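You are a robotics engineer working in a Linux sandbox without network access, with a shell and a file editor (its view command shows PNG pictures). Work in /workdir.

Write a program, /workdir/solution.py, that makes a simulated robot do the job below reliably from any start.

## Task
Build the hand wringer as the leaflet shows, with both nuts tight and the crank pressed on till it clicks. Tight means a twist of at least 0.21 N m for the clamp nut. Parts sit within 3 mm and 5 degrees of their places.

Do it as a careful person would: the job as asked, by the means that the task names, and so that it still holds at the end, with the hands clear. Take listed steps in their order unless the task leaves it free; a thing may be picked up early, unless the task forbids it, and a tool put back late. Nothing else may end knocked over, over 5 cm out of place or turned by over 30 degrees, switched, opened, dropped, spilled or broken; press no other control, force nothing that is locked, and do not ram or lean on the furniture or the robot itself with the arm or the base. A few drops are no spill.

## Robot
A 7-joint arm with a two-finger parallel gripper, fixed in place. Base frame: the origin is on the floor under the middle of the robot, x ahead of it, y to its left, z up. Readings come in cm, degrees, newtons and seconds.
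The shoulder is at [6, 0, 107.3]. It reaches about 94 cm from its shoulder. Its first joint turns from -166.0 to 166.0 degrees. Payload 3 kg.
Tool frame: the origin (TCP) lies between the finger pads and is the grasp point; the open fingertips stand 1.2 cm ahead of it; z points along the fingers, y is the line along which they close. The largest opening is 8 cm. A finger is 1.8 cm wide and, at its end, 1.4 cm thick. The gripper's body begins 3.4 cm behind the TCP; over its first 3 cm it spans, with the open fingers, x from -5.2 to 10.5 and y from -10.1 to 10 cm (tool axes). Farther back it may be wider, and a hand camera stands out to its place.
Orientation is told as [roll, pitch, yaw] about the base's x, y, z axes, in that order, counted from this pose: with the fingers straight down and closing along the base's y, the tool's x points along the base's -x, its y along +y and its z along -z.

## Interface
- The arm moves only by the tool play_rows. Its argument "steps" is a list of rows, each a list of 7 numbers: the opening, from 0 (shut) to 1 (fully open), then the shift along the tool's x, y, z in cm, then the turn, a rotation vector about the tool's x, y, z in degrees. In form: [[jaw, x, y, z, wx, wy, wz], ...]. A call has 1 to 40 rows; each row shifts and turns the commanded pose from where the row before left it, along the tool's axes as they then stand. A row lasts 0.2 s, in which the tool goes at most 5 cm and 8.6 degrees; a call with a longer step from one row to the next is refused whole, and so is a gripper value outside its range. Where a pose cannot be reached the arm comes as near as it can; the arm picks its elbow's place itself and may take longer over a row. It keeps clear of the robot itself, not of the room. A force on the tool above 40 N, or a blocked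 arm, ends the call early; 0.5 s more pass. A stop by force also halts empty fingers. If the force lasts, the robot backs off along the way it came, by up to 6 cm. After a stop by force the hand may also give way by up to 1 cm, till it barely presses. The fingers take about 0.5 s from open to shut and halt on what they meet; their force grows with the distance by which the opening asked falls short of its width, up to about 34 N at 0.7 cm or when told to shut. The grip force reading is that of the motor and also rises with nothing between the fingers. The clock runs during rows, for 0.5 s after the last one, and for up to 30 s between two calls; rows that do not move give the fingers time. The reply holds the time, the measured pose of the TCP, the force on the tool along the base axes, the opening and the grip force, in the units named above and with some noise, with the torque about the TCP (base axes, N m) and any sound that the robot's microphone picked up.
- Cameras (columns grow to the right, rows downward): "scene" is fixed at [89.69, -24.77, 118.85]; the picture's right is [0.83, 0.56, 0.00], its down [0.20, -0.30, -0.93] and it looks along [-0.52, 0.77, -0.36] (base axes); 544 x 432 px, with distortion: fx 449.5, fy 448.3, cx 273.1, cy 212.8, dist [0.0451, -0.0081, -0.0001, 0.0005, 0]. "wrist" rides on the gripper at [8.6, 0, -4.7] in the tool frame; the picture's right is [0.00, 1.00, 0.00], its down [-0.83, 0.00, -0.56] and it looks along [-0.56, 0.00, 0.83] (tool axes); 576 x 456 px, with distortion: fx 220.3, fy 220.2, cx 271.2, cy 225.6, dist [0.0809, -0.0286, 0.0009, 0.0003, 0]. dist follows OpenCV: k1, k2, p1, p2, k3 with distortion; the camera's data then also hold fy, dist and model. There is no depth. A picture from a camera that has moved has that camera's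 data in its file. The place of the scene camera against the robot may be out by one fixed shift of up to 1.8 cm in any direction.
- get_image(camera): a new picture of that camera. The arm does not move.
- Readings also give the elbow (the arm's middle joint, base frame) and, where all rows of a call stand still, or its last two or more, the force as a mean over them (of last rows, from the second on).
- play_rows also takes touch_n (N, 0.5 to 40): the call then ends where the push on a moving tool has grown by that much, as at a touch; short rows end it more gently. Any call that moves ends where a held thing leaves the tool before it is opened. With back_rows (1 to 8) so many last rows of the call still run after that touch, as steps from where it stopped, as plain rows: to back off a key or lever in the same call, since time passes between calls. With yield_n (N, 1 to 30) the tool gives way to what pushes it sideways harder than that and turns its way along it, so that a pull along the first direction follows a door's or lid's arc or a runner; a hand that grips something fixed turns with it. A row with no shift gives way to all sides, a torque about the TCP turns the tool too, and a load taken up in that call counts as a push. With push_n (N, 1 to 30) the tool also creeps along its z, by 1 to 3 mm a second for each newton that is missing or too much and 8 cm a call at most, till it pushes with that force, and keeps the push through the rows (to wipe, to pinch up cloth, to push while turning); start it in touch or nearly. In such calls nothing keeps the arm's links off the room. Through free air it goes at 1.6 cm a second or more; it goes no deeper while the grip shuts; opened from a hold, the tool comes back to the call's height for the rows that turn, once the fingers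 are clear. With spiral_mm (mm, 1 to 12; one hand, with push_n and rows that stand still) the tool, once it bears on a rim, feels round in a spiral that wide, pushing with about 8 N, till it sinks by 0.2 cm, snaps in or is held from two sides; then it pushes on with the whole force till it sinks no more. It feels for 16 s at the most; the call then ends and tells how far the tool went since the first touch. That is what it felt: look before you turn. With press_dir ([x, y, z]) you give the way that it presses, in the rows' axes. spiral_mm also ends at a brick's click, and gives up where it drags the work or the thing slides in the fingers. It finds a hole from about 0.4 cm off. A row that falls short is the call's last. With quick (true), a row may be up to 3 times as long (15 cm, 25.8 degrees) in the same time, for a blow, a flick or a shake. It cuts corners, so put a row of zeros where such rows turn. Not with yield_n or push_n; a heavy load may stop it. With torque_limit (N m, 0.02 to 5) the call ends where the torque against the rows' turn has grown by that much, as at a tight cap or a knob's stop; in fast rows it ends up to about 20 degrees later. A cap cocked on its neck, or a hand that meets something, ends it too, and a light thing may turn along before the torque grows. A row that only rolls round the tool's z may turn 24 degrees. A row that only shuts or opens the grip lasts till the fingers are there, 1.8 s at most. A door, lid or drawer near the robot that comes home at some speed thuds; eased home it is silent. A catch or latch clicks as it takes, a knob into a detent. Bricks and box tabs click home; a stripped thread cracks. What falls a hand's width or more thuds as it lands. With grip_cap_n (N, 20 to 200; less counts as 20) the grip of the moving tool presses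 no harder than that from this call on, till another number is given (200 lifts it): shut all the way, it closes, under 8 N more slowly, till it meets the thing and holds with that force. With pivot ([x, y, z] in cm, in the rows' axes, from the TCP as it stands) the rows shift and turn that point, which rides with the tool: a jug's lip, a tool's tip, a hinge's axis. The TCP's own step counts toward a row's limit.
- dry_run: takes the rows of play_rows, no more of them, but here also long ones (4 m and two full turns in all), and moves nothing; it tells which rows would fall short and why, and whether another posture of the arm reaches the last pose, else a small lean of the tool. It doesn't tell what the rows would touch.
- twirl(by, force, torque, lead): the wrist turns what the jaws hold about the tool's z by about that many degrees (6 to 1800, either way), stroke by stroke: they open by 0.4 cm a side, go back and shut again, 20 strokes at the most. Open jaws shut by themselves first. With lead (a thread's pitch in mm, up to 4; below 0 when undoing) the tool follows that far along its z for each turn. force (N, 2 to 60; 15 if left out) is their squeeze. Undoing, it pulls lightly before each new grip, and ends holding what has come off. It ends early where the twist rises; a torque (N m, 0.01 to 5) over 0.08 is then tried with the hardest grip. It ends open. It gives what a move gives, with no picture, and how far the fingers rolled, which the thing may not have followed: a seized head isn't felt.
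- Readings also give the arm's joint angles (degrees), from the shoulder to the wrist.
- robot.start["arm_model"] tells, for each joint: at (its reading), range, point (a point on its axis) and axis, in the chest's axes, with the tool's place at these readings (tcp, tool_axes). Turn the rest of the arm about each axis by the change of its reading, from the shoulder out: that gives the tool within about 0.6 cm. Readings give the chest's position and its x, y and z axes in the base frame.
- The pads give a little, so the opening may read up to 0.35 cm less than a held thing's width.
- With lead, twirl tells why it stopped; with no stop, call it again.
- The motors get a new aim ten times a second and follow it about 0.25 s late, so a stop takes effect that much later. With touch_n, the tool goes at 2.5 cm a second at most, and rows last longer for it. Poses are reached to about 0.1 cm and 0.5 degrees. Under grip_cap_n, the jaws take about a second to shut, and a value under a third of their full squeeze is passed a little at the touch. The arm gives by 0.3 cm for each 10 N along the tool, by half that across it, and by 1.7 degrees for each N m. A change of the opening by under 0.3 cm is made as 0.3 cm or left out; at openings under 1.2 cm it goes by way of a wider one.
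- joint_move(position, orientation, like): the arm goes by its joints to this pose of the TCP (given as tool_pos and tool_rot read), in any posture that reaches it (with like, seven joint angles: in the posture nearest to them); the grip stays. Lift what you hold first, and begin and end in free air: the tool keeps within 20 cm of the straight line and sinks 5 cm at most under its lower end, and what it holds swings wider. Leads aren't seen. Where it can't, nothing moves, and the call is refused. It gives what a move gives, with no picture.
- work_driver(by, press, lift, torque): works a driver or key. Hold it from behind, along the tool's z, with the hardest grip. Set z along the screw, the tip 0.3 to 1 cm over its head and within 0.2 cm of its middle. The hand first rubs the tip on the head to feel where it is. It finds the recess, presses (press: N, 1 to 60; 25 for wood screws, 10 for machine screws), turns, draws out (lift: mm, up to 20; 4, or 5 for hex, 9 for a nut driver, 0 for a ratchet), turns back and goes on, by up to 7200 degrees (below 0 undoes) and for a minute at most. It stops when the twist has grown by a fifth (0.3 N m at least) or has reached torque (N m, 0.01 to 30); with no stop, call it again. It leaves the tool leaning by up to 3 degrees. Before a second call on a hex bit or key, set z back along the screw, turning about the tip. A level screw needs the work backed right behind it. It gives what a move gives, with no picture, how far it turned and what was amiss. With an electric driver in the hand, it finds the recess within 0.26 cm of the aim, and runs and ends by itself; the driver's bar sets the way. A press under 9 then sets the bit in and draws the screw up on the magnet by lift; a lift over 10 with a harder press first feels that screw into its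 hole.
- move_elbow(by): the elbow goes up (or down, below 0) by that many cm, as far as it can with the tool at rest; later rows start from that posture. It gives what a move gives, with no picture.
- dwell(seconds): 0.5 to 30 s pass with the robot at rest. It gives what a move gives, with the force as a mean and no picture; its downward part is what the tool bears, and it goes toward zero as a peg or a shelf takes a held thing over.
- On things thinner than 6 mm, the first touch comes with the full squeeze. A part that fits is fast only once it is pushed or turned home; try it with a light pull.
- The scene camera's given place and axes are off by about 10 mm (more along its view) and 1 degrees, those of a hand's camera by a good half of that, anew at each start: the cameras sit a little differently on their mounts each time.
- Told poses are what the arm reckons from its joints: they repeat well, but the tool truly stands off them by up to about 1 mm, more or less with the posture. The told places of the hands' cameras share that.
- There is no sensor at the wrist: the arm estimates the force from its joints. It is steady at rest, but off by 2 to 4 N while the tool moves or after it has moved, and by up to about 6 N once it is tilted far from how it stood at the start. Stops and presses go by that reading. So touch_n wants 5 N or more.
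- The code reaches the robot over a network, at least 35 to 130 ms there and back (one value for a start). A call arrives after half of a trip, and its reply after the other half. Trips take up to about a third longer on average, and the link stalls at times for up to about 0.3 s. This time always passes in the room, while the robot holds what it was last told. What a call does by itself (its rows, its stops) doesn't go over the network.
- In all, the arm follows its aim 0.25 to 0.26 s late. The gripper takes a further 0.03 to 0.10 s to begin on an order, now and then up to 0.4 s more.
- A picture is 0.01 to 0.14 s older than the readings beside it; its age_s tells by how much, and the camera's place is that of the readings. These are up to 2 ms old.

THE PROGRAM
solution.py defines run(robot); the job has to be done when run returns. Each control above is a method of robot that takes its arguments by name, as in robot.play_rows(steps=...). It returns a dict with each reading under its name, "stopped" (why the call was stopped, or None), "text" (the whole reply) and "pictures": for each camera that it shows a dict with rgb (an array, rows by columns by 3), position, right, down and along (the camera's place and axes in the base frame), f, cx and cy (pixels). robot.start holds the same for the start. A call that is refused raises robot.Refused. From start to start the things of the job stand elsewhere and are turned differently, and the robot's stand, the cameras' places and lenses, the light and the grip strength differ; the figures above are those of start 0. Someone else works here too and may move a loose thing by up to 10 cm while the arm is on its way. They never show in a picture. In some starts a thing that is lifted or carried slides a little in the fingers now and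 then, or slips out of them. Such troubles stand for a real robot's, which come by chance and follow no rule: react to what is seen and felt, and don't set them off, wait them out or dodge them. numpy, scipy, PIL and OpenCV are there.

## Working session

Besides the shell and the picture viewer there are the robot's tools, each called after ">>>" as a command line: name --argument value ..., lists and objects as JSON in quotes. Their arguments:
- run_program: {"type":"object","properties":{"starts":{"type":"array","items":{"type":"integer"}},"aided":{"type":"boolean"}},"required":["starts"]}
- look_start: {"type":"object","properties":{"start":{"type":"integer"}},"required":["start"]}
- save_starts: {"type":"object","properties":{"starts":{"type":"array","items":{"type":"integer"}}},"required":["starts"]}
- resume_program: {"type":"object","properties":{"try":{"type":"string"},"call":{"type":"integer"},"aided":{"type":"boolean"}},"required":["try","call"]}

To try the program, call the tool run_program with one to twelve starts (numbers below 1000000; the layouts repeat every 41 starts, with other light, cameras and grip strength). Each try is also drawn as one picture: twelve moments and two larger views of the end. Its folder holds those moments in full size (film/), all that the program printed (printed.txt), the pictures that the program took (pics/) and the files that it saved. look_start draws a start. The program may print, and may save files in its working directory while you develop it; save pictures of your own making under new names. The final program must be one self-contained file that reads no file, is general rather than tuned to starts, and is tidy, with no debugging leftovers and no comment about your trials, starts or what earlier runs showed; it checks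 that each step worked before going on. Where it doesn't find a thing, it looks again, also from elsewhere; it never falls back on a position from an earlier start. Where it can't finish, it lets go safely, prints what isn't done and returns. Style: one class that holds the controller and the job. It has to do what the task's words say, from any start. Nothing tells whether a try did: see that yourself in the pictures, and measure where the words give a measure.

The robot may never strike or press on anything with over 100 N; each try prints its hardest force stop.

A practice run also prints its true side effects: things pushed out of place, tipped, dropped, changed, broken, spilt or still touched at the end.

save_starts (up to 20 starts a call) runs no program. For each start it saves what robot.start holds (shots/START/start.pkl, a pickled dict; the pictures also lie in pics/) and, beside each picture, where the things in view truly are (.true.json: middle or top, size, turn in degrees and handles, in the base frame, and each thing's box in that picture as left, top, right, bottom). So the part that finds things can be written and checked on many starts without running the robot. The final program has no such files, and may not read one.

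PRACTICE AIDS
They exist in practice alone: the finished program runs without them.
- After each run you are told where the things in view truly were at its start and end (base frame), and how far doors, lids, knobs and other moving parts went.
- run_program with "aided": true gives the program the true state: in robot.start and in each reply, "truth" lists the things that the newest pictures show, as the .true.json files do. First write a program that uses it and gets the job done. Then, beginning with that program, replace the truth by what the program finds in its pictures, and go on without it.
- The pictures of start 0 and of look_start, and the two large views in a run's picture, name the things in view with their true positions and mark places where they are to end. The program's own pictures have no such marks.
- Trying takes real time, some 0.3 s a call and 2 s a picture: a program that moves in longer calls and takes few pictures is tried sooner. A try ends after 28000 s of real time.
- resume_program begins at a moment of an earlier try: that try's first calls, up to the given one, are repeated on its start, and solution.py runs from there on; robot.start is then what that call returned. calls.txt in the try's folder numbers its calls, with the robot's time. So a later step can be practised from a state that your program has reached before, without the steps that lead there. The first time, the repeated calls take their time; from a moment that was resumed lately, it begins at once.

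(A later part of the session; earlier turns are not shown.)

```bash
cd /workdir && cat src/p2_pictures.py src/p3_arm.py
```

```text
# ---------------------------------------------------------------- pictures

def through_lens(view, xy):
    k1, k2, p1, p2, k3 = view.dist
    x, y = xy[..., 0], xy[..., 1]
    r = x * x + y * y
    gain = 1 + r * (k1 + r * (k2 + r * k3))
    return np.stack([x * gain + 2 * p1 * x * y + p2 * (r + 2 * x * x),
                     y * gain + p1 * (r + 2 * y * y) + 2 * p2 * x * y], -1)


def project(view, points, camera=None):
    camera = view.pose if camera is None else camera
    q = (np.asarray(points, float) - camera[:3, 3]) @ camera[:3, :3]
    xy = q[..., :2] / np.maximum(q[..., 2:], 1e-3)
    outside = (xy ** 2).sum(-1, keepdims=True) > 2.6
    return np.where(outside, 9 * unit(xy), through_lens(view, xy)) * view.focal + view.centre


def rays_at(view, pixels):
    seen = (np.asarray(pixels, float) - view.centre) / view.focal
    xy = seen.copy()
    for _ in range(7):
        xy = np.clip(xy + seen - through_lens(view, xy), -1.4, 1.4)
    return unit(np.concatenate([xy, np.ones_like(xy[..., :1])], -1) @ view.pose[:3, :3].T)


def on_level(view, pixels, height):
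    """Where the pixels' rays meet the level plane at that height."""
    rays, eye = rays_at(view, pixels), view.pose[:3, 3]
    return eye + rays * (height - eye[2]) / np.minimum(rays[..., 2:], -1e-3)


def in_picture(view, pixels, margin=5):
    size = np.array(view.rgb.shape[1::-1])
    return ((pixels > margin) & (pixels < size - 1 - margin)).all(-1)


def sample(image, pixels):
    """The image's values at fractional pixels; 0 outside it."""
    flat = np.clip(pixels.reshape(-1, 2), -9, 9999).astype(np.float32)
    grid = np.vstack([flat, np.zeros((-len(flat) % 512 or 512, 2), np.float32)]).reshape(-1, 512, 2)
    values = cv2.remap(image, grid, None, cv2.INTER_LINEAR)
    return values.reshape(-1, *image.shape[2:])[:len(flat)].reshape(pixels.shape[:-1] + image.shape[2:])


def ramp(x, zero, one):
    return np.clip((x - zero) / (one - zero), 0, 1)


def tones(rgb):
    """Logarithms of red over green, of green over blue and of the brightness."""
    r, g, b = np.moveaxis(cv2.GaussianBlur(rgb, (0, 0), 0.7) + 6, -1, 0)
    return np.dstack([np.log(r / g), np.log(g / b), np.log((r + g + b) / 3)])


def greyness(rg, gb, zero, one):
    return ramp(gb + 0.5 * rg, zero, one) * ramp(rg, -0.24, -0.15) * ramp(rg, 0.2, 0.1)


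# How much a pixel looks like each paint, from 0 to 1, by its tones counted from the table's.
PAINTS = {
    "green": lambda rg, gb, light: ramp(rg, -0.14, -0.32) * ramp(gb, -0.3, -0.18),
    "red": lambda rg, gb, light: ramp(rg - 0.5 * gb, 0.3, 0.6),
    "blue": lambda rg, gb, light: ramp(gb, -0.22, -0.4) * ramp(rg, -0.12, -0.25),
    "bronze": lambda rg, gb, light: (ramp(gb + 0.5 * rg + 0.12 * np.minimum(light, 0), 0.12, 0.36)
                                     * ramp(rg - gb, 0.3, 0.1)),
    "black": lambda rg, gb, light: (ramp(light, -0.4, -0.75) * ramp(np.abs(rg + 0.05), 0.25, 0.15)
                                    * ramp(gb, 0.06, -0.02) * ramp(gb, -0.44, -0.32)),
    "wood": lambda rg, gb, light: ramp(rg + gb, 0.07, 0.17) * ramp(rg - gb, 0.35, 0.2),
    "cream": lambda rg, gb, light: greyness(rg, gb, -0.012, -0.05) * ramp(light, -0.7, -0.4),
    "steel": lambda rg, gb, light: greyness(rg, gb, -0.04, -0.1),
    "wire": lambda rg, gb, light: greyness(rg, gb, -0.03, -0.08),
    "paper": lambda rg, gb, light: greyness(rg, gb, -0.04, -0.1),
    "bright": lambda rg, gb, light: 3.5 * np.maximum(light, -0.45),
}


def likeness(view, paint):
    if paint not in view.masks:
        view.masks[paint] = PAINTS[paint](*np.moveaxis(tones(view.rgb) - view.table, -1, 0)).astype(np.float32)
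    return view.masks[paint]


def covered(view, solids):
    """The pixels that the solids cover, with a small rim."""
    mask = np.zeros(view.rgb.shape[:2], np.uint8)
    for s in solids:
        points = skin([s], 2.5)
        points = points[(points - view.pose[:3, 3]) @ view.pose[:3, 2] > 0.5]
        if len(points):
            cv2.fillConvexPoly(mask, cv2.convexHull(np.rint(project(view, points)).astype(np.int32)), 1)
    return cv2.dilate(mask, np.ones((5, 5))) > 0


def patches(view, paint, known):
    """The borders of the patches of that paint which neither the hand nor a known solid explains."""
    mask = ((likeness(view, paint) > 0.5) & ~covered(view, view.hand + known)).astype(np.uint8)
    mask = cv2.morphologyEx(mask, cv2.MORPH_CLOSE, np.ones((3, 3)))
    borders = cv2.findContours(mask, cv2.RETR_LIST, cv2.CHAIN_APPROX_NONE)[0]
    return [border[:, 0] for border in borders if cv2.contourArea(border, True) < -6]


def filled(view, solids, poses):
    """For each pose, how well the picture shows the solids' paints where they would then be."""
    shares = []
    for paint in {s.paint for s in solids} & set(PAINTS):
        points = skin([s for s in solids if s.paint == paint], 0.8)
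        pixels = project(view, apply_all(poses, points[::1 + len(points) // 90]))
        shares.append(sample(likeness(view, paint), pixels).mean(1))
    return np.mean(shares, 0)


def visible_outline(view, solids, others):
    """Outline points of the solids that nothing hides, their pixels, normals and paints."""
    eye = view.pose[:3, 3]
    points, tangents, owners = [], [], []
    for i, s in enumerate(solids):
        if s.paint in PAINTS:
            p, t = outline(s, eye, 3 * np.linalg.norm(s.pose[:3, 3] - eye) / view.focal[0])
            shown = in_picture(view, project(view, p), 7)
            points.append(p[shown]), tangents.append(t[shown]), owners.append(np.full(shown.sum(), i))
    points, tangents, owners = np.vstack(points), np.vstack(tangents), np.concatenate(owners)
    pixels = project(view, points)
    normals = unit(project(view, points + 0.01 * tangents) - pixels)[:, ::-1] * (1, -1)
    middles = np.array([s.pose[:3, 3] for s in solids])[owners]
    outward = pixels - project(view, points + 0.02 * (middles - points))
    normals *= np.sign((outward * normals).sum(1))[:, None]
    everything = list(solids) + list(others)
    names = np.array([s.paint for s in everything] + [""])
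    probes = np.vstack([pixels + step * normals for step in (-1.5, 1.0, 2.5)])
    first, reach = (a.reshape(3, -1) for a in cast(everything, eye, rays_at(view, probes)))
    behind = reach[1:] > np.linalg.norm(points - eye, axis=1) - 0.3
    free = (first[0] == owners) & (behind & (names[first[1:]] != names[owners])).all(0)
    return points[free], pixels[free], normals[free], names[owners[free]]


def find_edges(view, paint, pixels, normals, reach):
    """Where the paint ends along each normal, to a fraction of a pixel, and whether it does."""
    steps = np.arange(-reach - 3, reach + 3.01, 0.5)
    line = pixels[:, None] + steps[None, :, None] * normals[:, None]
    band = np.stack([line + k * (normals[:, ::-1] * (1, -1))[:, None] for k in (-1, 0, 1)])
    alike = sample(likeness(view, "bright" if paint == "cream" else paint), band).mean(0)
    colours = sample(view.rgb, band).mean(0)
    k, rows = np.arange(6, len(steps) - 6), np.arange(len(pixels))
    drop = sum(alike[:, k - d] - alike[:, k + d] for d in (2, 3, 4)) / 3
    best = (drop * (1 - 0.3 * (steps[k] / reach) ** 2)).argmax(1)
    found, at = drop[rows, best] > 0.45, k[best]
    for _ in range(2):
        window = colours[rows[:, None], at[:, None] + np.arange(-4, 5)]
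        change = window[:, 0] - window[:, -1]
        contrast = (change ** 2).sum(1) + 1e-6
        share = np.clip(((window - window[:, -1:]) * change[:, None]).sum(2) / contrast[:, None], 0, 1)
        offset = steps[at] - 2.25 + share.sum(1) / 2
        at = np.clip(np.rint((offset - steps[0]) * 2).astype(int), 4, len(steps) - 5)
    edges = pixels + offset[:, None] * normals
    return edges, found & (contrast > 15 ** 2) & in_picture(view, edges, 3)


def match_outline(view, solids, others, reach):
    """Model points, their edges in the picture with normals, and how many were looked for."""
    points, pixels, normals, names = visible_outline(view, solids, [*others, *view.hand])
    found = np.zeros(len(points), bool)
    for paint in set(names):
        m = names == paint
        pixels[m], found[m] = find_edges(view, paint, pixels[m], normals[m], reach)
    return points[found], pixels[found], normals[found], len(points)


def solve(misfit, start, sigma, scale):
    """Robust least squares on pixel errors, with parameters that lie about `sigma` from zero."""
    x, sigma = np.array(start, float), np.asarray(sigma, float)
    for _ in range(2):
        error = misfit(x)
        slopes = np.stack([(misfit(x + 1e-3 * e) - error) / 1e-3 for e in np.eye(len(x))], 1)
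        change = np.zeros(len(x))
        for width in scale * np.array([3, 2, 1.3, 1, 1]):
            weights = 1 / (1 + ((error + slopes @ change) / width) ** 2) / (2 * scale) ** 2
            normal = slopes.T @ (slopes * weights[:, None]) + np.diag(sigma ** -2)
            change = -np.linalg.solve(normal, slopes.T @ (error * weights) + x / sigma ** 2)
        x += change
    return x



class WringerJob:
    """The controller and the job. A step that does not work out raises RuntimeError."""

    def __init__(self, robot):
        self.robot = robot
        self.arm = robot.start["arm_model"]
        self.chest = np.array(robot.start["chest position"], float)
        self.shoulder = self.chest + self.arm["point"][0]
        self.jaw = 8.0
        self.mount = np.eye(4)
        self.table, self.table_tone = TABLE, None
        self.frame, self.things = None, []
        self.held, self.in_hand, self.way_back = None, None, None
        self.awkward, self.clicked = [], False
        self.cloud, self.ground = np.zeros((0, 3)), None
        self.sync(robot.start)

    # ------------------------------------------------------------ the arm's geometry

    def forward(self, joints):
        """The tool's pose, and a point and the axis of each joint, at these joint angles."""
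        T, points, axes = pose(self.chest), [], []
        for q, at, point, axis in zip(joints, self.arm["at"], self.arm["point"], unit(np.array(self.arm["axis"]))):
            points.append(apply(T, point)), axes.append(T[:3, :3] @ axis)
            R = turn(axis * (q - at))
            T = T @ pose(point - R @ point, R)
        return T @ pose(self.arm["tcp"], np.array(self.arm["tool_axes"]).T), np.array(points), np.array(axes)

    def follow(self, joints, T, margin=4, elbow_fixed=False):
        """The joint angles that the arm takes from `joints` to reach T, or None near its limits."""
        q = np.array(joints, float)
        for _ in range(25):
            tool, points, axes = self.forward(q)
            error = np.r_[T[:3, 3] - tool[:3, 3], 0.4 * turn_of(T @ inverse(tool))]
            if np.linalg.norm(error) < 0.05:
                low, high = np.array(self.arm["range"]).T
                return q if (q > low + margin).all() and (q < high - margin).all() and q[3] > 33 + margin else None
            slopes = np.vstack([np.radians(np.cross(axes, tool[:3, 3] - points)).T, 0.4 * axes.T])
            slopes[:, 2] *= not elbow_fixed
            change = np.linalg.solve(slopes.T @ slopes + 1e-4 * np.eye(7), slopes.T @ error)
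            q += change * min(1, 25 / np.abs(change).max())
        return None

    def posture(self, T, elbow=0):
        """Joint angles with the elbow on top, swung by about that angle, that reach T well, or None."""
        c = self.polar(T)
        if np.linalg.norm(apply(T, (0, 0, -20.7)) - self.shoulder) > 81:
            return None
        return self.follow([c[0] - 0.7 * elbow, c[1] - 35, elbow, 170 - 1.1 * c[1], 0, 60, -c[5]], T, 8, True)

    def polar(self, T):
        """A pose as bearing from the shoulder, radius, height, lean (two angles) and twist."""
        way = T[:3, 3] - self.shoulder
        R = turn((0, 0, -bearing(way))) @ T[:3, :3] @ DOWN
        tilt = unit(np.cross((0, 0, 1), R[:, 2])) * np.degrees(np.arccos(np.clip(R[2, 2], -1, 1)))
        twist = wrap(turn_of(turn(-tilt) @ R)[2], -135)
        return np.array([bearing(way), np.hypot(way[0], way[1]), T[2, 3], tilt[0], tilt[1], twist])

    def swing(self, start, goal):
        """Poses from start to goal round the shoulder, the wrist turning the way that it can."""
        a, b = self.polar(start), self.polar(goal)
        n = 2 + int(max(apart(start, goal)[0] / 2.5, np.abs(b - a)[3:].max() / 8))
        return [shift(*self.shoulder[:2]) @ spin(z=c[0])
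                @ pose((c[1], 0, c[2]), turn((c[3], c[4], 0)) @ turn((0, 0, c[5])) @ DOWN)
                for c in np.linspace(a, b, n)]

    def raised(self, T, height, inward):
        rise = max(0, height - T[2, 3])
        return shift(*(rise * inward * unit(self.shoulder[:2] - T[:2, 3])), rise) @ T

    # ------------------------------------------------------------ keeping clear

    def map_room(self, without=None):
        """Notes where everything stands, for the checks that follow."""
        things = [t for t in self.things if t.seen and t is not without and t is not self.held]
        self.cloud = np.vstack([np.zeros((0, 3))] + [apply(t.pose, SKINS[t.name]) for t in things])

    def gap(self, solids):
        """The least room, beyond their margins, between the solids and the table or anything on it."""
        middles = np.array([s.pose[:3, 3] for s in solids])
        squares = (self.cloud ** 2).sum(1) - 2 * middles @ self.cloud.T + (middles ** 2).sum(1)[:, None]
        least = 3.0
        for s, square in zip(solids, squares):
            near = self.cloud[square < (np.linalg.norm(s.half) + least + 1) ** 2]
            room = depth_outside(s, near).min(initial=lowest(s) - self.table)
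            least = min(least, room - MARGINS.get(s.paint, 0))
        return least

    def arm_gap(self, joints, jaw, loaded=False):
        tool, points, axes = self.forward(joints)
        solids = placed(tool, PALM + fingers(jaw))
        for axis, link in ((axes[4], FOREARM), (axes[6], WRIST)):
            solids += placed(pose(points[5], np.c_[np.cross(axes[5], axis), axes[5], axis]), link)
        if loaded and self.held:
            solids += placed(tool @ self.in_hand, SHAPES[self.held.name])
        return self.gap(solids)

    def trace(self, joints, path, jaw, spare=0.0):
        """The joint angles at the path's end, or None if the arm can't follow it and keep clear.

        With `spare`, what is held counts too, and that much more room is kept away from the ends."""
        marks = np.r_[0, np.cumsum([max(d, a / 6) for d, a in map(apart, path, path[1:])])]
        for T, mark in zip(path[1:], marks[1:]):
            joints = self.follow(joints, T)
            wanted = min(spare, 0.15 * mark - 0.3, 0.15 * (marks[-1] - mark)) - 0.08
            if joints is None or self.arm_gap(joints, jaw, spare > 0) < wanted:
                return None
        return joints

    # ------------------------------------------------------------ moving

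    def read(self, reply):
        axes = Rotation.from_euler("xyz", reply["tool_rot"], degrees=True).as_matrix() @ DOWN
        self.reply, self.tool, self.width = reply, pose(reply["tool_pos"], axes), reply["width"]
        self.joints = np.array(reply["joint angles"], float)
        self.clicked |= any(word in str(reply.get("heard")) for word in ("snap", "click"))

    def sync(self, reply):
        """Reads a reply after which the arm aims at where it stands."""
        self.read(reply)
        self.aim = self.tool

    def play(self, poses, **options):
        """Runs one row per pose; tells why the arm stopped early, or None."""
        for i in range(0, len(poses), 40):
            rows = []
            for T in poses[i:i + 40]:
                step, self.aim = inverse(self.aim) @ T, T
                rows.append([float(v) for v in (self.jaw / 8, *step[:3, 3], *turn_of(step))])
            self.read(self.robot.play_rows(steps=rows, **options))
            distance, angle = apart(self.aim, self.tool)
            stopped = self.reply["stopped"] or (distance > 1.5 and "the arm fell short") or None
            strayed = stopped or distance > 0.4 or angle > 1.5 or set(options) - {"touch_n"}
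            self.aim = self.tool if strayed else blend(self.aim, self.tool, 0.15)
            if stopped:
                return stopped
        return None

    @staticmethod
    def paced(path, speed):
        """Rows' poses along a path of close poses: at most `speed` cm a row, easing in and out."""
        marks = np.r_[0, np.cumsum([max(d / speed, a / min(8, 4 * speed), 1e-6)
                                    for d, a in map(apart, path, path[1:])])]
        if marks[-1] < 1e-3:
            return []
        n = int(np.ceil(marks[-1])) + (2 if marks[-1] > 1.5 and speed > 0.5 else 0)
        weights = np.minimum(1, np.minimum(np.arange(n) + 0.5, n - 0.5 - np.arange(n)) / (2 if speed > 0.5 else 0.5))
        at = np.interp(np.cumsum(weights) / weights.sum() * marks[-1], marks, np.arange(len(path)))
        index = np.minimum(at.astype(int), len(path) - 2)
        return [blend(path[i], path[i + 1], a - i) for i, a in zip(index, at)]

    def line(self, goal, speed=1.5):
        """Goes straight through free air."""
        stopped = self.play(self.paced([self.aim, goal], speed))
        if stopped:
            raise RuntimeError(stopped)

    def feel(self, goal, speed=0.3, force=6):
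        """Goes straight and slowly; tells whether it touched something on the way."""
        stopped = self.play(self.paced([self.aim, goal], speed), touch_n=force)
        if stopped and "as much as was asked" not in stopped:
            raise RuntimeError(stopped)
        return bool(stopped)

    def set_jaw(self, opening):
        self.jaw = float(np.clip(opening, 0, 8))
        self.play([self.aim] * 3)

    def travel(self, goal, like=None, then=None):
        """Goes to the goal by the lowest clear way, in a posture that can go straight on to `then`."""
        like = self.posture(goal) if like is None else like
        jaw = self.width if self.held else max(self.jaw, self.width)
        self.map_room()

        def serves(joints):
            return joints is not None and (then is None or self.trace(
                joints, straight(goal, then), self.width if self.held else self.jaw) is not None)

        def go(legs):
            stopped = self.play([T for leg in legs for T in self.paced(leg, 2.0 if leg is legs[-1] else 3.2)])
            if stopped:
                raise RuntimeError(stopped)

        low = max(self.aim[2, 3], goal[2, 3])
        for height, inward in product(np.arange(low, max(low + 1, self.table + 42), 4), INWARD):
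            a, b = self.raised(self.aim, height, inward), self.raised(goal, height, inward)
            legs = [straight(self.aim, a), self.swing(a, b), straight(b, goal)]
            end = self.trace(self.joints, sum(legs, []), jaw, 2.0)
            if end is not None and like is not None and abs(end[2] - like[2]) > 35 and not self.held:
                break
            if serves(end):
                return go(legs)
        for height, inward in product((38, 44), INWARD) if like is not None else ():
            a, b = self.raised(self.aim, self.table + height, inward), self.raised(goal, self.table + height, inward)
            start = self.trace(self.joints, straight(self.aim, a), jaw, 1.0)
            end = self.trace(like, straight(goal, b), jaw, 1.0)
            if start is None or end is None:
                continue
            if min(self.arm_gap(q, jaw, True) for q in np.linspace(start, end, 20)) > 2.9:
                go([straight(self.aim, a)])
                angles = Rotation.from_matrix(b[:3, :3] @ DOWN).as_euler("xyz", degrees=True)
                self.sync(self.robot.joint_move(position=b[:3, 3].tolist(), orientation=angles.tolist(),
                                                like=end.tolist()))
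                if serves(self.trace(self.joints, straight(self.aim, goal), jaw, 1.0)):
                    return go([straight(self.aim, goal)])
        raise RuntimeError("no clear way")
```

```bash
cd /workdir && cat src/p4_seeing.py src/p5_grasps.py
```

```text
    # ------------------------------------------------------------ seeing

    def view_of(self, picture, wrist):
        axes = Rotation.from_matrix(np.c_[picture["right"], picture["down"], picture["along"]])
        told = pose(picture["position"], axes.as_matrix())
        view = SimpleNamespace(
            rgb=picture["rgb"].astype(np.float32), told=told, pose=told, masks={}, hand=[], wrist=wrist,
            focal=np.array([picture["f"], picture.get("fy", picture["f"])]),
            centre=np.array([picture["cx"], picture["cy"]]),
            dist=np.array(picture.get("dist", np.zeros(5)), float), table=self.table_tone)
        if wrist:
            view.tool, view.width, view.pose = told @ inverse(CAMERA), self.width, told @ self.mount
            view.hand = placed(view.tool, fingers(self.width) + PALM[:1])
        if not wrist or view.table is None:
            view.table = np.float32([0.06, 0.15, np.percentile(tones(view.rgb)[..., 2], 60)])
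        return view

    def look(self, camera="wrist"):
        return self.view_of(self.robot.get_image(camera=camera)["pictures"][camera], camera == "wrist")

    def sight(self, target, heading, dip, distance):
        """The tool's pose from which the hand camera looks at the target."""
        camera = spin(z=heading) @ spin(y=dip) @ pose((-distance, 0, 0), [[0, 0, 1], [1, 0, 0], [0, 1, 0]])
        return pose(target) @ camera @ inverse(CAMERA)

    def look_from_above(self, target, heading, dip, distance):
        """A picture from high up, as nearly from there as the arm reaches."""
        out = bearing(target - self.shoulder)
        for share in np.linspace(0, 1, 8):
            way = heading + share * wrap(out - heading)
            T = self.sight(target, way, dip - 30 * share, distance + 16 * share)
            T[2, 3] = max(T[2, 3], self.table + 30)
            joints = self.posture(T)
            self.map_room()
            if joints is not None and self.arm_gap(joints, self.width) > 2:
                self.travel(T)
                return self.look()
        return None

    def fit(self, solids, anchor, views, sigma, reaches, others=()):
        """The motion that lays the solids' outline on the pictures' edges, and the share that then fits.

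        `sigma` tells how far the solids may be off along and about the anchor's axes."""
        def motion(six):
            return anchor @ nudge(six) @ inverse(anchor)

        def misfit(six):
            return np.concatenate([((project(view, apply(motion(six), points)) - edges) * normals).sum(1)
                                   for view, points, edges, normals, _ in seen])

        x = np.zeros(6)
        near = min(np.linalg.norm(view.pose[:3, 3] - anchor[:3, 3]) for view in views)
        slack = 0.7 + 0.06 * views[0].focal[0] / near
        for reach in reaches:
            matches = [match_outline(view, placed(motion(x), solids), others, reach) for view in views]
            seen = [(view, apply(inverse(motion(x)), m[0]), *m[1:]) for view, m in zip(views, matches)]
            x = solve(misfit, x, sigma, max(0.4 * slack, reach / 6))
        return motion(x), (np.abs(misfit(x)) < slack).sum() / (sum(m[-1] for m in matches) + 8)

    def spot_frame(self, view):
        """The frame's rough pose from the green in one picture, and how well that fits."""
        green = likeness(view, "green")
        marks = [(k * CHEEK, y, z) for k in SIDES for y in (-2.1, 2.1) for z in np.arange(3, 17, 1.5)]
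        marks += [(x, y, 1) for x in np.arange(-12, 13, 2.0) for y in (-4.8, 4.8)]
        marks = np.array(marks)
        count, labels, stats, _ = cv2.connectedComponentsWithStats((green > 0.5).astype(np.uint8))
        best, best_score = None, 0
        for label in 1 + np.argsort(-stats[1:, cv2.CC_STAT_AREA])[:4]:
            if stats[label, cv2.CC_STAT_AREA] < 150:
                break
            pixels = np.argwhere(labels == label)[::5, ::-1]
            guess = np.r_[np.median(on_level(view, pixels, self.table + 4), 0)[:2], 0]
            if not 20 < np.linalg.norm(guess[:2] - self.shoulder[:2]) < 110:
                continue
            for blur, span, gap, fan, angle in ((4, 16, 2, 90, 10), (2, 3, 0.75, 10, 2.5)):
                soft = cv2.GaussianBlur(green, (0, 0), blur)
                ticks = np.arange(-span, span + 0.1, gap)
                spots = np.array([(guess[0] + x, guess[1] + y, self.table) for x in ticks for y in ticks])
                yaws = guess[2] + np.arange(-fan, fan, angle)
                scores = np.array([np.sqrt(sample(soft, project(view, spots[:, None] + apply(spin(z=yaw), marks))))
                                   .mean(1) for yaw in yaws])
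                i, j = np.unravel_index(scores.argmax(), scores.shape)
                guess = np.r_[spots[j, :2], yaws[i]]
            if scores.max() > best_score:
                away = bearing(guess[:2] - self.shoulder[:2])
                yaw = away + wrap(2 * (guess[2] + 90 - away)) / 2 - 90
                best, best_score = shift(guess[0], guess[1], self.table) @ spin(z=yaw), scores.max()
        return best, best_score

    def find_frame(self):
        """Finds the frame with the hand camera; the scene camera tells where to look first."""
        self.line(self.raised(self.aim, self.table + 36, 0), 3)
        guess, score = self.spot_frame(self.view_of(self.robot.start["pictures"]["scene"], False))
        targets = [guess[:3, 3]] if score > 0.6 else []
        targets += [apply(shift(*self.shoulder[:2], self.table) @ spin(z=a), (60, 0, 0))
                    for a in (0, 40, 80, 120, -40, -80, -120)]
        for target in targets:
            for _ in range(2):
                view = self.look_from_above(target, bearing(target - self.shoulder), 68, 44)
                guess, score = self.spot_frame(view) if view else (None, 0)
                if score < 0.5:
                    break
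                motion, quality = self.fit(placed(guess, SHAPES["frame"]), guess, [view],
                                           (3, 3, 1, 1, 1, 8), (10, 6, 4, 2))
                guess = motion @ guess
                if quality > 0.5:
                    self.frame = guess
                    ring = [(x, y, 0) for x in np.arange(-30, 31, 1.5) for y in np.arange(-18, 16, 1.5)]
                    pixels = project(view, apply(guess, ring))
                    seen = sample(tones(view.rgb), pixels[in_picture(view, pixels)])
                    self.table_tone = view.table = np.median(seen[seen[:, 2] > np.median(seen[:, 2]) - 0.15], 0)
                    view.masks.clear()
                    return view
                target = guess[:3, 3]
        raise RuntimeError("the frame was not found")

    def calibrate(self, views):
        """Finds the frame's pose and how the hand camera really sits, from views all round."""
        start, x = self.frame, np.zeros(12)
        start = shift(*start[:2, 3], self.table) @ spin(z=bearing(start[:3, 0]))
        for reach in (12, 8, 5, 3, 2, 2):
            seen = []
            for view in views:
                view.pose = view.told @ nudge(x[6:])
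                now = start @ nudge(x[:6])
                points, *rest = match_outline(view, placed(now, SHAPES["frame"]), (), reach)
                seen.append((view, apply(inverse(now), points), *rest))

            def misfit(z):
                frame, mount = start @ nudge(z[:6]), nudge(z[6:])
                return np.concatenate([
                    ((project(view, apply(frame, points), view.told @ mount) - edges) * normals).sum(1)
                    for view, points, edges, normals, _ in seen])

            x = solve(misfit, x, (3, 3, 0.02, 0.01, 0.01, 5, 0.6, 0.6, 0.6, 1, 1, 1), max(0.35, reach / 6))
        self.frame, self.mount = start @ nudge(x[:6]), nudge(x[6:])
        self.table = self.frame[2, 3]
        for view in views:
            view.pose = view.told @ self.mount
        return (np.abs(misfit(x)) < 1).sum() / sum(s[-1] for s in seen)

    def views_round(self, plan):
        """Pictures from places that are given in the frame's axes, as far as the arm gets to them."""
        for spot, heading, dip, distance in plan:
            view = self.look_from_above(apply(self.frame, spot), bearing(self.frame[:3, 1]) + heading, dip, distance)
            if view:
                yield view

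    def solids_besides(self, part=None):
        return [s for t in self.things if t.seen and t is not part for s in shape_of(t)]

    def spot_leaflet(self, views):
        """The pose of the leaflet, which stands behind the frame."""
        rim = [(x, 0, 0, -1) for x in range(-20, 21, 4)] + [(21 * k, y, k, 0) for k in SIDES for y in range(2, 20, 3)]
        rim = np.array(rim, float)
        marks = [apply(spin(x=54), np.c_[rim[:, :2] + step * rim[:, 2:], 0 * rim[:, 0]]) for step in (-1.5, 1.5)]
        poses = np.array([self.frame @ shift(x, y) @ spin(z=yaw) for x in range(-24, 25, 2)
                          for y in np.arange(7, 36, 1.5) for yaw in range(-32, 33, 4)])
        inner, outer = (apply_all(poses, points) for points in marks)
        scores = 0
        for view in views:
            soft = cv2.GaussianBlur(likeness(view, "paper") * ~covered(view, view.hand), (0, 0), 2)
            table = (1 - soft) * ~covered(view, view.hand)
            scores += (sample(soft, project(view, inner)) * sample(table, project(view, outer))).sum(1)
        best = poses[scores.argmax()]
        return self.fit(placed(best, SHAPES["leaflet"]), best, views, (3, 3, 0.01, 0.01, 0.01, 5),
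                        (12, 8, 4), self.solids_besides())[0] @ best

    def settle(self, name, T, views, others, loose=1.0):
        """The pose of a part that lies about at T, and how well it fits the pictures."""
        anchor = pose(apply(T, SHAPES[name][0].pose[:3, 3]))
        motion, quality = self.fit(placed(T, SHAPES[name]), anchor, views,
                                   (loose, loose, 0.02, 0.05, 0.05, 15 * loose), (8, 5, 3, 3), others)
        T = motion @ T
        if name == "beam":
            ways = [T, T @ spin(z=180)]
            T = min(ways, key=lambda way: self.brightness(views, apply(way, BEAM_HOLES)) + 0.7 * (way is not T))
        return T, quality

    @staticmethod
    def brightness(views, points):
        """How much brighter than the table the points look, summed over the pictures that show them."""
        shown = [(view, pixel) for view in views for pixel in project(view, points) if in_picture(view, pixel)]
        return sum(min(0, sample(likeness(view, "bright"), pixel)) for view, pixel in shown)

    def spot(self, name, views, known, others):
        """The poses at which the pictures show a part of that name, the surest first."""
        solids, main = SHAPES[name], SHAPES[name][0]
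        length = 2 * max(main.half.max(), 1.2)
        ways = [shift(*-apply(way, main.pose[:3, 3])[:2], self.table) @ way for way in RESTING[name]]
        ways = [np.array([spin(z=yaw) @ way for yaw in range(0, 360, 15)]) for way in ways]
        seeds = []
        for view in views:
            for border in patches(view, main.paint, known):
                rim = on_level(view, border, ways[0][0, 2, 3])
                middle, sides, yaw = cv2.minAreaRect(rim[:, :2].astype(np.float32))
                if 0.5 * length < max(sides) < 1.3 * length + 3 and np.linalg.norm(middle - self.frame[:2, 3]) < 58:
                    seed = shift(*middle) @ spin(z=yaw)
                    shares = sorted(filled(other, solids, seed @ np.vstack(ways)).max() for other in views)
                    seeds.append((np.mean(shares[-3:]), seed))
        ticks = np.linspace(-1, 1, 5) * max(0.3, length / 16)
        found, tried = [], []
        for share, seed in sorted(seeds, key=lambda item: -item[0]):
            if share > 0.3 and len(tried) < 6 and all(apart(seed, other)[0] > 0.6 * length for other in tried):
                tried.append(seed)
                fits = []
                for way in ways:
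                    poses = np.array([seed @ shift(x, y) @ way for x in ticks for y in ticks])
                    scores = sum(filled(view, solids, poses.reshape(-1, 4, 4)) for view in views).reshape(25, -1)
                    best = scores.max(0).argmax()
                    for k in (best, (best + (12 if length > 9 else 6)) % 24):
                        T, quality = self.settle(name, poses[scores[:, k].argmax(), k], views, others)
                        fits.append((T, quality - 0.08 * (way is not ways[0])))
                found.append(max(fits, key=lambda fit: fit[1]))
        found.sort(key=lambda fit: -fit[1])
        return [fit for i, fit in enumerate(found) if all(apart(fit[0], T)[0] > 0.6 * length for T, _ in found[:i])]

    def find_parts(self, views, names=RESTING, anywhere=False):
        """Finds in the pictures those parts whose places are not known."""
        for name in names:
            missing = [t for t in self.things if t.name == name and not t.seen]
            if missing:
                others = self.solids_besides()
                known = [s for s in others if not anywhere or s.paint not in ("green", "rest", "tray")]
                for part, (T, quality) in zip(missing, self.spot(name, views, known, others)):
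                    if quality > KINDS[name].sure:
                        part.pose, part.seen = T, True

    def search(self):
        """Looks for lost parts: over their last places, then all round."""
        lost = [apply(inverse(self.frame), (*t.pose[:2, 3], self.table)) for t in self.things if not t.seen]
        plan = [(spot, heading, 72, 30) for spot in lost[:2] for heading in (-35, 45)] + SURVEY + WIDER_SURVEY
        views = []
        for view in self.views_round(plan if lost else []):
            views.append(view)
            if len(views) > 1:
                self.find_parts(views[-4:], anywhere=len(views) > 3)
            if all(t.seen for t in self.things):
                break

    def take_stock(self):
        """Finds the frame, the leaflet and every part."""
        views = [self.find_frame(), *self.views_round(SURVEY)]
        if self.calibrate(views) < 0.6:
            raise RuntimeError("the frame could not be measured")
        self.things = [thing("frame", self.frame)]
        self.things.append(thing("leaflet", self.spot_leaflet(views)))
        self.things += [thing(name, self.frame, seen=False) for name, _ in STEPS]
        self.find_parts(views, ("top roller", "drive roller"))
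        a, b = (t for t in self.things if t.name.endswith("roller"))
        if a.seen and b.seen and apart(a.pose, b.pose)[0] < 7:
            self.things.append(thing("rest", pose((*(a.pose + b.pose)[:2, 3] / 2, self.table), a.pose[:3, :3])))
        self.find_parts(views)
        self.search()
        self.map_room()
        self.ground = cv2.convexHull(self.cloud[self.cloud[:, 2] < self.table + 2.5, :2].astype(np.float32))

    def notice_changes(self, view):
        """Counts as lost each loose part that the picture no longer shows in its place; tells whether any is."""
        eye, gone = view.pose[:3, 3], False
        for part in self.things:
            if part.loose and part.seen and part is not self.held:
                main = shape_of(part)[0]
                points = apply(main.pose, np.array(list(product((-0.5, 0, 0.5), repeat=3))) * main.half)
                pixels = project(view, points)
                first = cast([main, *self.solids_besides(part), *view.hand], eye, unit(points - eye))[0]
                shown = in_picture(view, pixels, 25) & (first == 0) & (np.linalg.norm(points - eye, axis=1) < 35)
                if shown.mean() > 0.6 and sample(likeness(view, main.paint), pixels[shown]).mean() < 0.2:
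                    part.seen, gone = False, True
        return gone

    # ------------------------------------------------------------ choosing grips

    def grips(self, part):
        """Ways to take the part where it lies, the plainest first."""
        kind, found = KINDS[part.name], []
        stances = [part.pose @ twin for twin in kind.twins]
        upmost = max(stance[2, 2] for stance in stances)
        for stance, pinch, sign in product(stances, kind.pinches, SIDES):
            closing = sign * stance[:3, pinch.axis]
            if abs(closing[2]) > 0.2 or stance[2, 2] < upmost - 0.6 or (sign < 0 and kind.twins is ROUND):
                continue
            across = unit(np.cross(closing, (0, 0, -1)))
            upright = pose(apply(stance, pinch.point), np.c_[across, closing, np.cross(across, closing)])
            for tilt in range(-49, 50, 7):
                tool = upright @ spin(y=tilt) @ shift(z=-pinch.back)
                tips = min(map(lowest, placed(tool, fingers(pinch.width + 2))))
                tool = shift(z=max(0, self.table + 0.22 - tips)) @ tool
                cost = abs(tilt) / 7 + abs(pinch.point[0]) / 3 + abs(self.polar(tool)[5] - 45) / 200
                found.append(SimpleNamespace(tool=tool, in_hand=inverse(tool) @ stance, width=pinch.width, cost=cost))
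        return sorted(found, key=lambda grip: grip.cost)

    def reach(self, T, jaw, lead_in):
        """A posture from which the tool goes straight to T, clear of everything, from `lead_in` off.

        Gives its joint angles and a cost for a swung elbow and tight room, or None."""
        if self.gap(placed(T, PALM + fingers(jaw))) < 0:
            return None
        before = shift(*lead_in) @ T
        for elbow in (0, 30, -30, 60, -60):
            joints = self.posture(T, elbow)
            if joints is not None and self.arm_gap(joints, jaw) >= 0:
                joints = self.trace(joints, straight(T, before), jaw)
                ways_out = (straight(before, self.raised(before, self.table + 38, inward)) for inward in INWARD)
                if joints is not None and any(self.trace(joints, way, jaw, 1.0) is not None for way in ways_out):
                    return joints, abs(elbow) / 20 + 2 * max(0, 1 - self.gap(placed(T, PALM)))
        return None

    def plan_pick(self, part, plan):
        """The best grip for which `plan` finds a way to set the part down, or None."""
        best, reached = None, {}
        for grip in self.grips(part):
            if best and grip.cost > best.total - best.put.cost - 0.5:
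                break
            key = grip.tool.round(2).tobytes()
            if key not in reached:
                self.map_room()
                ways = ((grip.width + more, self.reach(grip.tool, grip.width + more, HOVER)) for more in (2, 1.3, 0.7))
                reached[key] = next(((jaw, *way) for jaw, way in ways if way), None)
            if reached[key]:
                self.map_room(without=part)
                grip.jaw, grip.joints, cost = reached[key]
                grip.plan, grip.put = plan, plan(grip.in_hand, grip.width)
                if grip.put:
                    grip.total = grip.cost + cost + grip.put.cost + (grip.width + 2 - grip.jaw) / 2
                    best = grip if not best or grip.total < best.total else best
        return best

    def release_pose(self, name, seat, in_hand, width):
        """The tool's pose at which it lets the part go: at the seat, or as deep in the slot as it gets."""
        tool = seat @ inverse(in_hand)
        if tool[2, 2] > -np.cos(np.radians(KINDS[name].lean)):
            return None
        top = 0 if name == "crank" else KINDS[name].entered - 0.3
        best = None
        for rise in np.linspace(top, 0, 1 + int(top / 0.1)):
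            if self.gap(placed(shift(z=rise) @ tool, PALM + fingers(width + 0.8))) < 0:
                break
            best = shift(z=rise) @ tool
        return best

    def plan_seating(self, name, seat, in_hand, width):
        """How to bring the part, held like this, to its seat; None if that can't be done."""
        turns = {"nut": [spin(z=a) for a in range(0, 360, 30)],
                 "crank": [spin(x=a) for a in (0, 180)]}.get(name, SAME)
        seats = sorted((seat @ way for way in turns), key=lambda T: abs(self.polar(T @ inverse(in_hand))[5] - 20))
        for seat in seats:
            release = self.release_pose(name, seat, in_hand, width)
            if release is not None:
                bottom = min(map(lowest, placed(release @ in_hand, SHAPES[name])))
                lead_in = 4 * seat[:3, 0] if name == "crank" else (0, 0, self.table + STUD_TOP + 0.7 - bottom)
                reached = self.reach(release, width + 0.8, lead_in)
                if reached:
                    cost = reached[1] + lean(release) / 10 + abs(self.polar(release)[5] - 20) / 100
                    cost += 3 * (name == "beam" and in_hand[0, 3] > -4)
                    return SimpleNamespace(goal=seat, release=release, before=shift(*lead_in) @ release,
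                                           joints=reached[0], cost=cost, in_hand=in_hand)
        return None

    def open_spots(self, part):
        """Places on the table with room all round, within the ground that the kit covered."""
        self.map_room(without=part)
        size = np.linalg.norm(SKINS[part.name][:, :2], axis=1).max()
        ticks = np.arange(-44, 45, 2.0)
        spots = apply(self.frame, [(x, y, 0) for x in ticks for y in ticks])[:, :2]
        inside = np.array([cv2.pointPolygonTest(self.ground, tuple(spot), True) for spot in spots])
        spots = spots[inside > min(size, 4) - 2]
        tall = self.cloud[:, 2] > self.table + 5
        high, low = (cKDTree(points[:, :2]).query(spots)[0] for points in (self.cloud[tall], self.cloud))
        way = spots - self.shoulder[:2]
        radius, ahead = np.linalg.norm(way, axis=1), np.linalg.norm(self.frame[:2, 3] - self.shoulder[:2])
        cost = (np.maximum(0, 14 - high) + 2 * np.maximum(0, size + 5 - low) + np.maximum(0, radius - ahead)
                + np.maximum(0, np.abs(radius - 53) - 11) + 0.03 * np.linalg.norm(spots - part.pose[:2, 3], axis=1))
        chosen = []
        for i in np.argsort(cost):
            if low[i] > min(size, 4) + 1.5 and all(np.linalg.norm(spots[i] - spot) > 5 for spot in chosen):
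                chosen.append(spots[i])
        return chosen[:5]

    def plan_setting_down(self, name, spots, stance, in_hand, width):
        """How to set the part down in that stance on one of the spots; None if that can't be done."""
        rear = bearing(self.frame[:3, 1])
        if (stance @ inverse(in_hand))[2, 2] > -np.cos(np.radians(52)):
            return None
        for rank, spot in enumerate(spots):
            for yaw in (0, 180, 30, -30, 210, 150, 60, -60, 90, -90):
                goal = shift(*spot) @ spin(z=rear - 90 + yaw) @ stance
                goal[2, 3] += self.table - min(map(lowest, placed(goal, SHAPES[name])))
                release = goal @ inverse(in_hand)
                free = self.gap(placed(shift(z=1) @ goal, SHAPES[name])) > 0.9
                reached = free and self.reach(shift(z=0.1) @ release, width + 1, HOVER)
                if reached and reached[1] < 2:
                    return SimpleNamespace(goal=goal, release=release, before=shift(*HOVER) @ release,
                                           joints=reached[0], cost=reached[1] + rank + lean(release) / 20,
                                           in_hand=in_hand)
        return None

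    def plan_move(self, part):
        """A grip with which the part gets to an open spot, as upright as it can be made in one go."""
        spots = self.open_spots(part)
        for stance in STANCES[:3]:
            grip = self.plan_pick(part, partial(self.plan_setting_down, part.name, spots, stance))
            if grip:
                return grip
        return None

    def plan_fitting(self, part, side):
        """A grip with which the part gets to its seat in one go, or None."""
        return self.plan_pick(part, partial(self.plan_seating, part.name, self.seat_of(part.name, side)))

    def seat_of(self, name, side):
        x, y, z = KINDS[name].seat
        return self.frame @ shift(side * x, y, z)
```

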